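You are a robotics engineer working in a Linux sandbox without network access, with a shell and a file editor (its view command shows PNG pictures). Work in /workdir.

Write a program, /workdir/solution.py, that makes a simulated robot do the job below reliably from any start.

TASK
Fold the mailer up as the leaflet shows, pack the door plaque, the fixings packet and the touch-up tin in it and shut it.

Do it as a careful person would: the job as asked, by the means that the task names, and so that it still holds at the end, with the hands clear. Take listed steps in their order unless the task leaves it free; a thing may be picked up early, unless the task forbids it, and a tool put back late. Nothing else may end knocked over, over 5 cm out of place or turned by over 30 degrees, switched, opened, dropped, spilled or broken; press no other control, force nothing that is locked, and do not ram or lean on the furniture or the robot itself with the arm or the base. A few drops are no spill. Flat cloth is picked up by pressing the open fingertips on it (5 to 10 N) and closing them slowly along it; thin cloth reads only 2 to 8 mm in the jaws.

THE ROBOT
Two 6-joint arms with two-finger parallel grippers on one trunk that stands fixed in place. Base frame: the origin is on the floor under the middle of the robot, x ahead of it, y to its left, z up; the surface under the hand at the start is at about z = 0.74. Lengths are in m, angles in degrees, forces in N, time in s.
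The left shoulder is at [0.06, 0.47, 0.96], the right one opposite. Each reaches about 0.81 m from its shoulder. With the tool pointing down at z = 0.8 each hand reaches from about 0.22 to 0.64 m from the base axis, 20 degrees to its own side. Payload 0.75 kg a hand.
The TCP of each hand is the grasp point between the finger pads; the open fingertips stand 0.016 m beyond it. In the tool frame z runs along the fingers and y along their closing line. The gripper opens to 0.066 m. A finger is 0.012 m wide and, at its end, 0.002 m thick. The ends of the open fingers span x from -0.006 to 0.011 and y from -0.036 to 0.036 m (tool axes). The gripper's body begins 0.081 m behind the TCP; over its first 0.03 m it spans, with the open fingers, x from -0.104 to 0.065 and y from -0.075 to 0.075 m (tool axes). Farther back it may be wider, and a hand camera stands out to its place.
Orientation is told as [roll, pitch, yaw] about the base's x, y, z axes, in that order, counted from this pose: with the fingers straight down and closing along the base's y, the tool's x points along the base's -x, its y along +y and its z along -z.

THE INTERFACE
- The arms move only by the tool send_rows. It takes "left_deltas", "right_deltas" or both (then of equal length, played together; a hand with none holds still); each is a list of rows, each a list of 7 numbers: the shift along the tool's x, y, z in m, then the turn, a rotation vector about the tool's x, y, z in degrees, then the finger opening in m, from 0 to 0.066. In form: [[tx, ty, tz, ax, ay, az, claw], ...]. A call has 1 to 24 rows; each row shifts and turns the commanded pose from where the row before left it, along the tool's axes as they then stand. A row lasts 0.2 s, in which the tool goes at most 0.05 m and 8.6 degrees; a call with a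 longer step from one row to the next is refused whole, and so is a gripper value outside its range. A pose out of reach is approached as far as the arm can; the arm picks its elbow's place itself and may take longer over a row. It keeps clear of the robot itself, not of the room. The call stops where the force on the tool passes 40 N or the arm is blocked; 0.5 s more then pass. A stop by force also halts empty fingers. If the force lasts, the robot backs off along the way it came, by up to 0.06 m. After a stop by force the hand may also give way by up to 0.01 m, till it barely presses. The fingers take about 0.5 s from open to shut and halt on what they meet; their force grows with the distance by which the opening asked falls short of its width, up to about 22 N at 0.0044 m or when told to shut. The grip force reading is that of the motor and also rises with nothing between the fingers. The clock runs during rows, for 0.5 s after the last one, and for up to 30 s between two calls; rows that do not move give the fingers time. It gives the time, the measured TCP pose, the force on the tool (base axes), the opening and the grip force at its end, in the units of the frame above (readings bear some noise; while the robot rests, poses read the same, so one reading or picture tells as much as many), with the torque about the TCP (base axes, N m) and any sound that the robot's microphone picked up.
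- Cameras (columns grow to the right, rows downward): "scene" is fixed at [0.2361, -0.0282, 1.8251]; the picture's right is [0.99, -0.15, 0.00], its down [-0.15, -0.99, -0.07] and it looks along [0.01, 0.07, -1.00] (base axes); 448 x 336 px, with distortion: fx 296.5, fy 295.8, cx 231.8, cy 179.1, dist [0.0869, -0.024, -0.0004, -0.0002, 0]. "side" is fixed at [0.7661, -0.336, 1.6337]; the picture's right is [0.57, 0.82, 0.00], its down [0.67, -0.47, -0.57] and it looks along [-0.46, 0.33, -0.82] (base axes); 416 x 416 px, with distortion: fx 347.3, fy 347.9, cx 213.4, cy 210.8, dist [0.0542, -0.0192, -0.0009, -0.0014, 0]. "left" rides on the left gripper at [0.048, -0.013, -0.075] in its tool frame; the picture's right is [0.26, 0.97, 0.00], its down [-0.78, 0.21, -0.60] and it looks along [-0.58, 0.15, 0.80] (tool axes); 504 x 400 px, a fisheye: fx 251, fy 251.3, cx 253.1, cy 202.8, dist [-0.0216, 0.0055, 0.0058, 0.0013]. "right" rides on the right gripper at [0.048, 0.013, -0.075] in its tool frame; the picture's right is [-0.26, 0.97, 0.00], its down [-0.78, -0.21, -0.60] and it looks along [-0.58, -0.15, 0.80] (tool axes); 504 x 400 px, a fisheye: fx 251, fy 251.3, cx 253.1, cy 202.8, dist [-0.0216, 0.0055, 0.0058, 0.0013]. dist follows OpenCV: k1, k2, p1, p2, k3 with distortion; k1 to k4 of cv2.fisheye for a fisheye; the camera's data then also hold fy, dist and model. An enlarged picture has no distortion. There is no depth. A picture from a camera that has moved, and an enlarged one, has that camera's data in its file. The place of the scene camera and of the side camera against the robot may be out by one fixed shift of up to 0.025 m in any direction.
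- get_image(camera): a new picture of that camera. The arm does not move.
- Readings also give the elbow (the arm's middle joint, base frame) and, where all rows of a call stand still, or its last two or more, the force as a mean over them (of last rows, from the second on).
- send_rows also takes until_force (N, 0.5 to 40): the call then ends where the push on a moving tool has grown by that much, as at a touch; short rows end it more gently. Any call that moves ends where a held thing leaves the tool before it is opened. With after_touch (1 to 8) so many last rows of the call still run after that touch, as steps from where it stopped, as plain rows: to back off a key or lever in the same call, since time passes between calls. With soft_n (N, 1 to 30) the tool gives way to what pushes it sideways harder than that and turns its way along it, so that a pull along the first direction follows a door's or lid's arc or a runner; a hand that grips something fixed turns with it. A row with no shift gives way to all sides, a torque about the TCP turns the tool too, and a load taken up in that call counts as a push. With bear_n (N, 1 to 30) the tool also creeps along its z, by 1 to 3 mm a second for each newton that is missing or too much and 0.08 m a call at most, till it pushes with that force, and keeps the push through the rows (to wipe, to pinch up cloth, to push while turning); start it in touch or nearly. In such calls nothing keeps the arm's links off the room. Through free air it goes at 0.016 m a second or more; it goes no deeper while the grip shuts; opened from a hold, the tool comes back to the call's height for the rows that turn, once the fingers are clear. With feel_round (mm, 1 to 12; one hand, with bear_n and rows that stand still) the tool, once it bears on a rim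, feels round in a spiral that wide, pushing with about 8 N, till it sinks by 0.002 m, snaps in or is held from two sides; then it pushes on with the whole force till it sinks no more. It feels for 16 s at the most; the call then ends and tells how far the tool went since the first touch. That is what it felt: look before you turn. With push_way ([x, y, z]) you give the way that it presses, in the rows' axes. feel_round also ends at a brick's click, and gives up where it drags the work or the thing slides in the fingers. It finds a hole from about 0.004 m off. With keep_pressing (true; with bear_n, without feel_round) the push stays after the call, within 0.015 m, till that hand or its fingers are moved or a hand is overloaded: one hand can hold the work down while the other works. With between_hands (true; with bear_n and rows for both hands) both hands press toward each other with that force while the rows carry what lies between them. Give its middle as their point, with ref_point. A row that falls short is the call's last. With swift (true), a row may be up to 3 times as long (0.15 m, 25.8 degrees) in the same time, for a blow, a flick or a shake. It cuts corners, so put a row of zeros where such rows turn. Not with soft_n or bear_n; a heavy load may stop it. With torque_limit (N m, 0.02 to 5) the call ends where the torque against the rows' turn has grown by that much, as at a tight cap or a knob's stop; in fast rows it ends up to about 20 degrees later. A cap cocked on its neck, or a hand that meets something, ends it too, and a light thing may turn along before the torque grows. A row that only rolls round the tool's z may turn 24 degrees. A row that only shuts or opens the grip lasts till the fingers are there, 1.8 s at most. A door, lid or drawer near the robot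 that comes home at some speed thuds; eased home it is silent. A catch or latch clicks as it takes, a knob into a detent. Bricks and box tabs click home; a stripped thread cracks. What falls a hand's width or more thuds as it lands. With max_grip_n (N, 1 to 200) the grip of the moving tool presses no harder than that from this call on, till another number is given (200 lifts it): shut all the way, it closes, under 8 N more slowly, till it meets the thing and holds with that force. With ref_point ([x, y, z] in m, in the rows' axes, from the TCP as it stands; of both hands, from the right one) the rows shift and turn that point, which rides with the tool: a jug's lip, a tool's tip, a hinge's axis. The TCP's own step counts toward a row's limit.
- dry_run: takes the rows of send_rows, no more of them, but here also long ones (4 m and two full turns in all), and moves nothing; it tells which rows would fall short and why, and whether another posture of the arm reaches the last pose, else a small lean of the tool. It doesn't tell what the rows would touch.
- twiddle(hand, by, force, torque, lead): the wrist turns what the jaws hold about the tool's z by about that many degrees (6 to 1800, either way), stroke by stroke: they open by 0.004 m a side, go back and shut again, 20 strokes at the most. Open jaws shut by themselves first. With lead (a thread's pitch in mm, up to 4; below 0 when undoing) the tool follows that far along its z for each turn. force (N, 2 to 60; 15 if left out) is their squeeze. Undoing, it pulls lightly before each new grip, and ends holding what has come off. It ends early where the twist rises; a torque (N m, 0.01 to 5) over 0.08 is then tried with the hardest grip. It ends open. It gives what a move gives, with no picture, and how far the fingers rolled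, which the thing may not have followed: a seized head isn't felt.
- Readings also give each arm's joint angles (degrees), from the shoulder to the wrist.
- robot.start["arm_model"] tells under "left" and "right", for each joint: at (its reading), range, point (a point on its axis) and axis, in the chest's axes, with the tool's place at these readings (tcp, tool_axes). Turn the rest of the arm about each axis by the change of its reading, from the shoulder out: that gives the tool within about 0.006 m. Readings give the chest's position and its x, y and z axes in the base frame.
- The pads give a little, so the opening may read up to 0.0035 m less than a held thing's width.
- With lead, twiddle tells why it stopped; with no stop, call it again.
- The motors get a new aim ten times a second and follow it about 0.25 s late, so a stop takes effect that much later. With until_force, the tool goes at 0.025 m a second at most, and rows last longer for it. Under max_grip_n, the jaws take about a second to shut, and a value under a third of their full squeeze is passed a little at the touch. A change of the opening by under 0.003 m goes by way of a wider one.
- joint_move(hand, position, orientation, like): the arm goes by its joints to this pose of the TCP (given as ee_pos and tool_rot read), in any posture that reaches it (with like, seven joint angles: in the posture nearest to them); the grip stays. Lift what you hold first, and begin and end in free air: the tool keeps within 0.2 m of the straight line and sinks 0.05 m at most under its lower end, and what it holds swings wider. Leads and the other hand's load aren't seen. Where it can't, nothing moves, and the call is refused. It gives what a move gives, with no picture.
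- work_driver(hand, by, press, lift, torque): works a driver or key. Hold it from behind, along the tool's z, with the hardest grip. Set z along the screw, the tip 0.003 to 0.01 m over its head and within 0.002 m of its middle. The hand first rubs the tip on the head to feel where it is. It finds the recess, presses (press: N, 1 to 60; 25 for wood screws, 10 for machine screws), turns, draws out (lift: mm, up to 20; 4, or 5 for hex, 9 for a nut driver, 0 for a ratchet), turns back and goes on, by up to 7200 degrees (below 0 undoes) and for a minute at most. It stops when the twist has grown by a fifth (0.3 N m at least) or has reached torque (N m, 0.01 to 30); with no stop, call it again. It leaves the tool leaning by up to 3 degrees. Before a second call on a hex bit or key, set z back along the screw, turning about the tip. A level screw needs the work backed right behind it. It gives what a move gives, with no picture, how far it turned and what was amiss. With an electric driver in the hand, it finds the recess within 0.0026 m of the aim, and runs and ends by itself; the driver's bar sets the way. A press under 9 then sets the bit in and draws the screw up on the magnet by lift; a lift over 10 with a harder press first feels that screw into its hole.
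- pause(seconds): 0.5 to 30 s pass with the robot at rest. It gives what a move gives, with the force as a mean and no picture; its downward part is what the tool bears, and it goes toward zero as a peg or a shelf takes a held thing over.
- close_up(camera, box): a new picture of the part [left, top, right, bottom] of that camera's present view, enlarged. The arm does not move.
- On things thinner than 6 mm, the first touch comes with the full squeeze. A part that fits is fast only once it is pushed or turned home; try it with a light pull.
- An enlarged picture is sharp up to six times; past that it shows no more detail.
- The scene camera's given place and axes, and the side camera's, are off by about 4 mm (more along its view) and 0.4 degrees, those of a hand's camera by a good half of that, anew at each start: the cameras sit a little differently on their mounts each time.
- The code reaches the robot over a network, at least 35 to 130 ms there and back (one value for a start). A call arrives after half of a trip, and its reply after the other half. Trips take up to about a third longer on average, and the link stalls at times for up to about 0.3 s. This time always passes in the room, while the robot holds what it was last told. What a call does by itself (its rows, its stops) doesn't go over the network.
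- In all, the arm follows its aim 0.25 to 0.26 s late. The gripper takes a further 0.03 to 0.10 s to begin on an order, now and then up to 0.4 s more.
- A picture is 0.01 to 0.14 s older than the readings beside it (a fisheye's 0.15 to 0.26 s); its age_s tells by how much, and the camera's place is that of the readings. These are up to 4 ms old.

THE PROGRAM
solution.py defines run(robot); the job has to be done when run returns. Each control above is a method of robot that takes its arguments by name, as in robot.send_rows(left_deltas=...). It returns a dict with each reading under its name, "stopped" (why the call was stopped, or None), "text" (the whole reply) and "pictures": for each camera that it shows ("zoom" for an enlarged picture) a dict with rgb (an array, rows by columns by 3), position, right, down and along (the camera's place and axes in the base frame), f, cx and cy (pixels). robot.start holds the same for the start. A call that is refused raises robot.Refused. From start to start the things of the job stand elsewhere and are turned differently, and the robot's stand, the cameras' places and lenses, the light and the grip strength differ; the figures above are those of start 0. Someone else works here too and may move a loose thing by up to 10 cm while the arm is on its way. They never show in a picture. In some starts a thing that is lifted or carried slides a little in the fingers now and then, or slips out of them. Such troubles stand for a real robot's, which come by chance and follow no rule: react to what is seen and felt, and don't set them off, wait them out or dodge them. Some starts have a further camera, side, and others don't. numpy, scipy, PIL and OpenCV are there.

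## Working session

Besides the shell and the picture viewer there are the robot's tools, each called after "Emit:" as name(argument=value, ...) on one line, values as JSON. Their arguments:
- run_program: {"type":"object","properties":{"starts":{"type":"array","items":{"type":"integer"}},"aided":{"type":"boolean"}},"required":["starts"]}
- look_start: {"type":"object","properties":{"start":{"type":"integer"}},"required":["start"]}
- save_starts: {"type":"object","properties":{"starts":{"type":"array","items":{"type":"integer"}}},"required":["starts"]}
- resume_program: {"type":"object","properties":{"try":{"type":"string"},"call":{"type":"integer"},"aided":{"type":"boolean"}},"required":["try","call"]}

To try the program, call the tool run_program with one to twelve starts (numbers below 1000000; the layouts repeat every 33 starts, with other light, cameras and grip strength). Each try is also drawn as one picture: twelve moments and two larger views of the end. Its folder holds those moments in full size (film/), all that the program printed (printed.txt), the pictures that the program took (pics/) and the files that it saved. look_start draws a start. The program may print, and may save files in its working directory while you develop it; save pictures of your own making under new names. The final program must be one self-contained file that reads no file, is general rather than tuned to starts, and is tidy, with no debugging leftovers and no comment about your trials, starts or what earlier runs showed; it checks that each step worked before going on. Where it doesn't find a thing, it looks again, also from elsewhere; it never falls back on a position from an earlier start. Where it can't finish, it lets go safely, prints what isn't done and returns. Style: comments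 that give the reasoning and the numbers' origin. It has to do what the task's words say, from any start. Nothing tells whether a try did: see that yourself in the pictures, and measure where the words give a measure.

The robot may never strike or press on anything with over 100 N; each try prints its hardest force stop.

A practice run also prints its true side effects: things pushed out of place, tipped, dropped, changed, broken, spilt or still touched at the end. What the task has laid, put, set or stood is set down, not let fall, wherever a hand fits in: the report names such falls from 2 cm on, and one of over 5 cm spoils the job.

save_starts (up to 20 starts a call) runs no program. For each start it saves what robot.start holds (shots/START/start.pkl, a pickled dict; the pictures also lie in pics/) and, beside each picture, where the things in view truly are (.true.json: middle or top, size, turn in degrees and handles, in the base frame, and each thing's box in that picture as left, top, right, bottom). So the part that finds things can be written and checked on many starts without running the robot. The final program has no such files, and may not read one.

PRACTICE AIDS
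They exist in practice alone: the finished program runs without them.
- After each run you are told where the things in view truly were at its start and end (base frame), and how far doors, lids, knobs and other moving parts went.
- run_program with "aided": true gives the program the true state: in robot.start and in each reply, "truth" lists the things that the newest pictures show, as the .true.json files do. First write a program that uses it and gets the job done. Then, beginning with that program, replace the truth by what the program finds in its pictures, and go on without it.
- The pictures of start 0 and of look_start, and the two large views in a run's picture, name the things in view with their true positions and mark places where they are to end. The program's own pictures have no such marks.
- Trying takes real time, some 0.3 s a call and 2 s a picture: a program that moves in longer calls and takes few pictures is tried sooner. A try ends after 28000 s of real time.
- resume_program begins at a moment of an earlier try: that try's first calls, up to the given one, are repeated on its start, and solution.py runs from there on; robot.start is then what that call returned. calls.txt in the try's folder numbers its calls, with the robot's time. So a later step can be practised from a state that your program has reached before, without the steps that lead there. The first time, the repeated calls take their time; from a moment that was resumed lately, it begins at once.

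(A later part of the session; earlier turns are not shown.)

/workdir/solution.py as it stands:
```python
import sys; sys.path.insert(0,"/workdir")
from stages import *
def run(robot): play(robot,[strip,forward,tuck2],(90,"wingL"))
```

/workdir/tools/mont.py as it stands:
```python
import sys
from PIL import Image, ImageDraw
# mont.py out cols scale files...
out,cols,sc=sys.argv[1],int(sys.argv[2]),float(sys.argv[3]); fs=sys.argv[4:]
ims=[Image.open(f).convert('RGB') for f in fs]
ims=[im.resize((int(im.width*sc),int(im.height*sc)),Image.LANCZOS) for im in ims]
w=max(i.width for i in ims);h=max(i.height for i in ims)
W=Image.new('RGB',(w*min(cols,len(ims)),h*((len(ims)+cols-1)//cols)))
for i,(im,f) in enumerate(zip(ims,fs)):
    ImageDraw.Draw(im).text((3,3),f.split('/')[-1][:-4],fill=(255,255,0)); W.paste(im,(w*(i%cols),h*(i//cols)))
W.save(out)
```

Emit:
resume_program(try="090_start27", call=273, aided=true)

```text
start 27: the program crashed; ended at 467 s after 35 calls; force stops 1, the hardest at 40 N; side effects: mailer lid is still touched; mailer flap is still touched; picture: runs/091_start27/film.png
truly, at the start (base frame, m): mailer middle [0.324, -0.002, 0.741], turned -87.0 degrees; door plaque middle [0.3, 0.336, 0.748], turned 127.0 degrees; mailer inside top [0.328, -0.002, 0.743], turned -87.0 degrees; fixings packet middle [0.381, -0.291, 0.748], turned 132.0 degrees; touch-up tin middle [0.486, -0.314, 0.748], turned -162.0 degrees; mailer left back ear middle [0.403, 0.116, 0.741], turned to 0.0 degrees (shut 90.0, open 0.0); mailer left lid wing middle [0.49, 0.112, 0.741], turned to 0.0 degrees (shut 90.0, open 0.0); mailer left outer wall middle [0.317, 0.124, 0.741], turned to -0.0 degrees (shut 90.0, open 0.0); mailer left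 wall top middle [0.316, 0.16, 0.741], turned to 0.0 degrees (shut 90.0, open 0.0); mailer back wall middle [0.41, 0.002, 0.741], turned to -0.0 degrees (shut 90.0, open 0.0); mailer left inner wall middle [0.314, 0.195, 0.741], turned to 0.0 degrees (shut 90.0, open 0.0); mailer lid middle [0.495, 0.006, 0.741], turned to -0.0 degrees (shut 90.0, open 0.0); mailer left front ear middle [0.233, 0.107, 0.741], turned to -0.0 degrees (shut 90.0, open 0.0); mailer tuck flap middle [0.576, 0.011, 0.741], turned to -0.0 degrees (shut 90.0, open 0.0); mailer front wall middle [0.238, -0.006, 0.741], turned to 0.0 degrees (shut 90.0, open 0.0); mailer right back ear middle [0.414, -0.111, 0.741], turned to 0.0 degrees (shut 90.0, open 0.0)
truly, at the end (base frame, m): mailer middle [0.284, -0.029, 0.741], turned -67.0 degrees; door plaque middle [0.281, -0.021, 0.751], turned 112.0 degrees; mailer inside top [0.288, -0.028, 0.743], turned -67.0 degrees; fixings packet middle [0.267, -0.001, 0.767], turned 113.0 degrees; touch-up tin middle [0.299, -0.064, 0.767], turned -141.0 degrees; mailer lid middle [0.326, -0.012, 0.858], turned to 8.2 degrees (shut 90.0, open 0.0); mailer right wall top middle [0.319, -0.113, 0.806], turned to 93.3 degrees (shut 90.0, open 0.0); mailer tuck flap middle [0.292, -0.026, 0.907], turned to 86.3 degrees (shut 90.0, open 0.0); mailer left lid wing middle [0.272, 0.057, 0.855], turned to 84.8 degrees (shut 90.0, open 0.0); mailer right lid wing middle [0.336, -0.097, 0.855], turned to 89.5 degrees (shut 90.0, open 0.0); mailer right outer wall middle [0.32, -0.116, 0.774], turned to 89.6 degrees (shut 90.0, open 0.0); mailer right front ear middle [0.288, -0.125, 0.775], turned to 89.4 degrees (shut 90.0, open 0.0); mailer right inner wall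 middle [0.317, -0.109, 0.774], turned to 86.0 degrees (shut 90.0, open 0.0); mailer left wall top middle [0.249, 0.054, 0.807], turned to 79.8 degrees (shut 90.0, open 0.0); mailer back wall middle [0.334, -0.009, 0.774], turned to 90.4 degrees (shut 90.0, open 0.0); mailer right back ear middle [0.346, -0.101, 0.772], turned to 89.5 degrees (shut 90.0, open 0.0)
truly, parts that move: mailer left back ear turns from 90 (shut) to 0 (open) degrees: 0 at the start, 0 to 0 on the way, 0 at the end; mailer left lid wing turns from 90 (shut) to 0 (open) degrees: 0 at the start, 0 to 154 on the way, 84.8 at the end; mailer left outer wall turns from 90 (shut) to 0 (open) degrees: -0 at the start, -0 to 89.7 on the way, 89.6 at the end; mailer left wall top turns from 90 (shut) to 0 (open) degrees: 0 at the start, 0 to 81 on the way, 79.8 at the end; mailer back wall turns from 90 (shut) to 0 (open) degrees: -0 at the start, -0 to 90.4 on the way, 90.4 at the end; mailer left inner wall turns from 90 (shut) to 0 (open) degrees: 0 at the start, 0 to 99.4 on the way, 99.3 at the end; mailer lid turns from 90 (shut) to 0 (open) degrees: -0 at the start, -25.1 to 38.3 on the way, 8.2 at the end; mailer left front ear turns from 90 (shut) to 0 (open) degrees: -0 at the start, -0 to 89.5 on the way, 89.4 at the end
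pressed 432s L[-179,94,131]F[0,-4,4] R[80,-34,73]F[-5,6,27] M[0,0,5]-1 t2 back=82.8 lid=-22.7 wingL=84.8 wingR=87.1
== strip call 285
behind 440s L[-58,116,125]F[-9,-19,6] R[79,-34,72]F[-4,3,28] M[-1,-1,5]-0 t2 back=83.6 lid=-22.7 tuck=44.5 wingL=84.8 wingR=87.1
25 443s L[-63,41,140]F[7,17,-2] R[79,-35,72]F[-5,3,29] M[-1,-1,5]+1 t2 lid=21.3 tuck=44.5 wingL=84.8 wingR=87.1
72 446s L[-62,2,109]F[-1,11,9] R[77,-38,72]F[-5,1,29] M[-6,-22,1]+12 t0 lid=38.3 tuck=44.7 wingL=87 wingR=86.5
rest 449s L[-139,62,147]F[6,16,-7] R[78,-38,72]F[-5,2,29] M[-6,-22,2]+12 t0 back=84.4 lid=14.2 wingL=84.9 wingR=86.6
== forward call 295
ready 455s L[-1,21,201]F[15,9,3] R[79,-33,72]F[-4,2,29] M[0,0,2]-0 t0 back=84.4 front=84.4 lid=14.2 tuck=44.8 wingL=84.9 wingR=86.6
bent 458s L[-3,-13,97]F[2,4,11] R[79,-33,72]F[-4,2,29] M[0,0,1]-0 t0 back=87.1 lid=24.9 tuck=110.2 wingL=84.9 wingR=89.5
entered 460s L[-2,-13,79]F[6,6,12] R[79,-33,72]F[-4,2,29] M[0,0,1]-0 t0 back=87.1 lid=35 tuck=70.2 wingL=86.9 wingR=89.5
on lid 463s L[-5,-35,84]F[-19,11,16] R[78,-35,72]F[-2,0,31] M[-1,-5,1]+3 t0 front=84.9 lid=34.6 tuck=60.5 wingL=87 wingR=89.8
   >> 467.1 ['stopped in row 5 (left hand): the force on the tool passed its limit at 40 N (the readings are from after the stop); the commanded pose is now the measured one']
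Traceback (most recent call last):
  File "solution.py", line 3, in run
    def run(robot): play(robot,[strip,forward,tuck2],(90,"wingL"))
                    ~~~~^^^^^^^^^^^^^^^^^^^^^^^^^^^^^^^^^^^^^^^^^^
  File "/workdir/har.py", line 24, in play
    f(s); save(s,f.__name__)
    ~^^^
  File "/workdir/stages.py", line 549, in tuck2
    B.move(left=[L(88,8,.066,9),L(94,2,.066,11),L(99,0,.066,13),None,None]); see(s); p('pressed'); ex(s,*s.skip,lid=95,tuck=90)
    ~~~~~~^^^^^^^^^^^^^^^^^^^^^^^^^^^^^^^^^^^^^^^^^^^^^^^^^^^^^^^^^^^^^^^^^
  File "/workdir/core.py", line 233, in move
    return self.send(plan, **opts)
           ~~~~~~~~~^^^^^^^^^^^^^^
  File "/workdir/core.py", line 276, in send
    raise Trouble(r["stopped"] or "out of reach")
core.Trouble: stopped in row 5 (left hand): the force on the tool passed its limit at 40 N (the readings are from after the stop); the commanded pose is now the measured one
```

```bash
cd /workdir; ls runs/091_start27/pics | grep zoom | grep png; python3 tools/mont.py view/a.png 2 1.3 $(ls runs/091_start27/pics/*zoom*.png | tail -2)
```

```text
355_zoom.png
359_zoom.png
```

View /workdir/view/a.png

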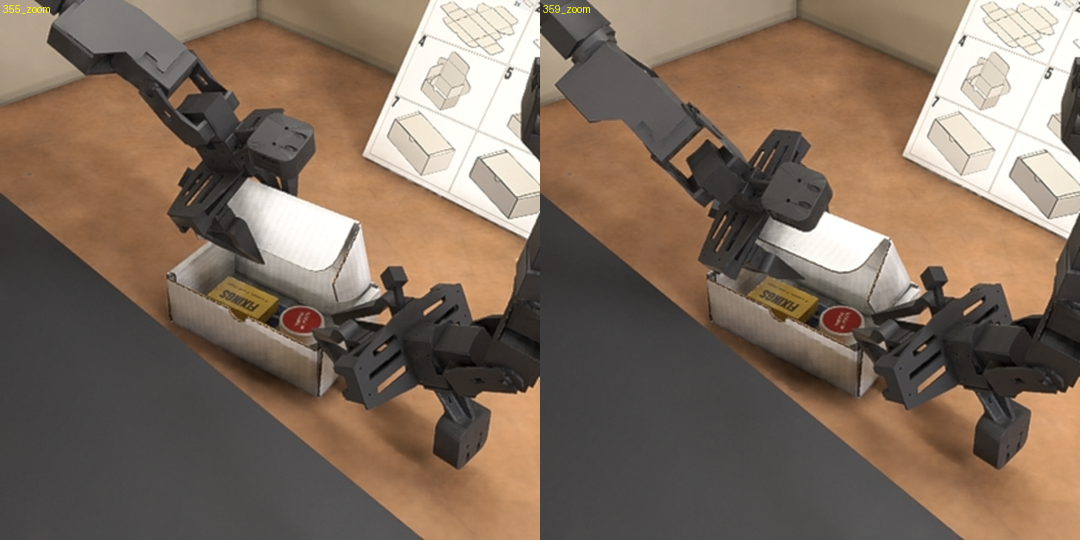

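```bash
cd /workdir; ls; wc -l *.py; cat tools/sol.sh; cat har.py
```

```text
__pycache__
cache
chk.py
core.py
dev.py
dry.py
har.py
lib0.py
old_stages.py
pics
runs
shots
solution.py
stages.py
start0
tools
view
vis.py
vis2.py
   136 chk.py
   303 core.py
    86 dev.py
    36 dry.py
    83 har.py
    81 lib0.py
   264 old_stages.py
     3 solution.py
   551 stages.py
   110 vis.py
    58 vis2.py
  1711 total
#!/bin/bash
# usage: sol.sh "a,b,c" [run ck]
R=""; [ -n "$2" ] && R=",($2,\"$3\")"
printf 'import sys; sys.path.insert(0,"/workdir")\nfrom stages import *\ndef run(robot): play(robot,[%s]%s)\n' "$1" "$R" > /workdir/solution.py
cd /workdir && python3 -c "import solution"
"""development harness: stages with checkpoints"""
from dev import *
import glob
Body.take=_take=sys.modules['dev']._take
class Counted:
    def __init__(s,robot,n=0): s.__dict__.update(r=robot,n=n,start=robot.start,Refused=robot.Refused)
    def __getattr__(s,k):
        f=getattr(s.r,k)
        def g(**a):
            s.n+=1; return f(**a)
        return g
class S: pass
def save(s,name):
    s.last=dict(LAST); B=s.B; rb=B.robot; rp=B.reply; B.robot=None; B.reply={k:v for k,v in rp.items() if k!='pictures'}
    pickle.dump((s,rb.n,rb.start),open(f'ck_{name}.pkl','wb')); B.robot=rb; B.reply=rp; print(f'== {name} call {rb.n}')
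def play(robot,stages,resume=None):
    if resume:
        s,n,st=pickle.load(open(glob.glob('/workdir/runs/%03d_*/ck_%s.pkl'%resume)[0],'rb')); s.B.robot=Counted(robot,n); s.B.robot.start=st; LAST.update(getattr(s,'last',{}))
        d=max(np.abs(np.array(robot.start[h+'_ee_pos'])-s.B.reply[h+'_ee_pos']).max() for h in HANDS)
        if d>.001: print('RESUME MISMATCH',d)
    else:
        s=S(); s.B,s.box=begin(Counted(robot))
    for f in stages:
        f(s); save(s,f.__name__)
def see(s,*cams):
    T={}
    for c in cams or('scene','side'):
        if c in s.B.robot.start['pictures']: r=s.B.robot.get_image(camera=c); T.update({t['name']:t for t in r['truth']})
    s.B.reply=dict(s.B.reply,truth=list(T.values())); LAST.update(tang(s.B.reply))
def shot(s,P=(0,0,30),half=60,cam='side'):
    r=zoom(s.B.robot,cam,s.B.robot.start['pictures'][cam],s.box.p(*P),half); return r
def ints(v): return str(np.round(v).astype(int).tolist()).replace(' ','')
def st(s,tag,keys=None,f=(0,0),force=False):
    B,box=s.B,s.box; r=B.reply; m=truth(r).get('mailer'); t=tang(r); LAST.update(t); o=f'{tag} {r["time"]:.0f}s'
    for h,k in zip(HANDS,f):
        if k is not None: o+=f' {h[0].upper()}'+ints(box.tip(B.arm[h],k))+('F'+ints(box.R.T@B.arm[h].force) if force else '')
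    if m: o+=' M'+str(box.inv(np.array(m['centre'])).round().astype(int).tolist()).replace(' ','')+f"{m['yaw']-np.degrees(box.yaw):+.0f} t{m['tilt']}"
    print(o,' '.join(f'{k}={v:g}' for k,v in sorted(t.items()) if (k in keys if keys else abs(v)>.9)))
def drag(s,to,X=110,Y=40,F=5.5,lean=15,az=0):
    B,box=s.B,s.box
    P=lambda b,z,f=0,v=(0,0):{h:[b.pose((g*X,np.clip(Y-g*X*np.tan((box.yaw+to.yaw+np.pi)/2),-38,40),z),mir(tilt(lean,az),g),[-1,0,0],F=(0,0,-f))] for h,g in SG.items()}
    B.move(**P(box,60),free=True); B.move(**P(box,12),free=True)
    B.move(**{h:P(box,3)[h]+P(box,3,F)[h] for h in SG},step=.005)
    n=int(max(np.linalg.norm(to.o-box.o),abs(to.yaw-box.yaw)*X/1000)/.006)+1
    W=[P(Box(*(box.o+(to.o-box.o)*t)[:2],box.yaw+(to.yaw-box.yaw)*t),3,F) for t in np.arange(1,n+1)/n]
    B.move(**{h:[w[h][0] for w in W]+[None] for h in SG}); s.box=to; st(s,'dragged',force=True)
    B.move(**{h:P(to,3)[h]+P(to,12)[h]+P(to,60)[h] for h in SG},step=.015)
    s.box=tbox(B.reply)
LOC=pickle.load(open('/workdir/cache/loc.pkl','rb')); LAST={}
def tbox(r):
    T=truth(r); LAST.update(tang(r)); F=fold(LAST); A,W=[],[]
    if 'mailer' in T: A.append([0,0]); W.append(T['mailer']['centre'][:2])
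    now=tang(r)
    for n,t in T.items():
        if 'now' not in t: continue
        k=SHORT[n[7:]]; j=k; ok=True
        while PANELS[j]['parent']: ok&=j in now; j=PANELS[j]['parent']
        if ok:
            for p,w in zip(LOC[k],(t['centre'],t['pivot'])): A.append((F[k][:3,:3]@p+F[k][:3,3])[:2]); W.append(w[:2])
    A=np.array(A)/1000; W=np.array(W); a,w=A-A.mean(0),W-W.mean(0)
    yaw=np.arctan2(np.sum(a[:,0]*w[:,1]-a[:,1]*w[:,0]),np.sum(a*w)) if len(A)>3 else np.radians(T['mailer']['yaw'])
    return Box(*(W.mean(0)-rot([0,0,yaw])[:2,:2]@A.mean(0)),yaw)
def fix(s): s.box=tbox(s.B.reply); return s.box
def torque(th,most,k):
    """hinge moment at th degrees for a hinge that has been bent to `most` before"""
    most=max(most,th,5); return max(0,k*np.radians(th-.58*(most-5)))
def RX(d): return rot([np.radians(d),0,0])
def notch(box,th,X,r,alpha,off,g,t=-1.5,most=0,T=0,k=1.0,load=1):
    """lower finger under the back wall's right corner"""
    Q=RX(th); a,o=np.radians([alpha,off]); ax=Q@np.array([np.cos(a)*np.cos(o),np.sin(a)*np.cos(o),np.sin(o)])
    f=load*torque(th,most,k)/(r/1000)
    return box.pose(Q@[X,r,t]+[0,54,1.5],-ax,-Q[:,2],g,1,Q@[0,-T*f,f])
def ori(lean,az,roll):
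    z=tilt(lean,az); a=np.radians(az); y0=np.array([np.sin(a),-np.cos(a),0]); return z,rot(z*np.radians(roll))@y0
def goto(s,to,tol=.008):
    for i in range(3):
        if np.linalg.norm(to.o-s.box.o)<tol and abs(to.yaw-s.box.yaw)<.045: break
        drag(s,Box(*(to.o+.07*(to.o-s.box.o))[:2],to.yaw+.2*(to.yaw-s.box.yaw)),Y=40 if max(to.o[0],s.box.o[0])<.34 else 0)
    print('at',s.box.o.round(3).tolist(),round(np.degrees(s.box.yaw),1))
def ex(s,*skip,**ang):
    s.ang=dict(getattr(s,'ang',{}),**ang); s.skip=skip
def snap(s): pass
def angs(s): return dict(LAST,**tang(s.B.reply))
```

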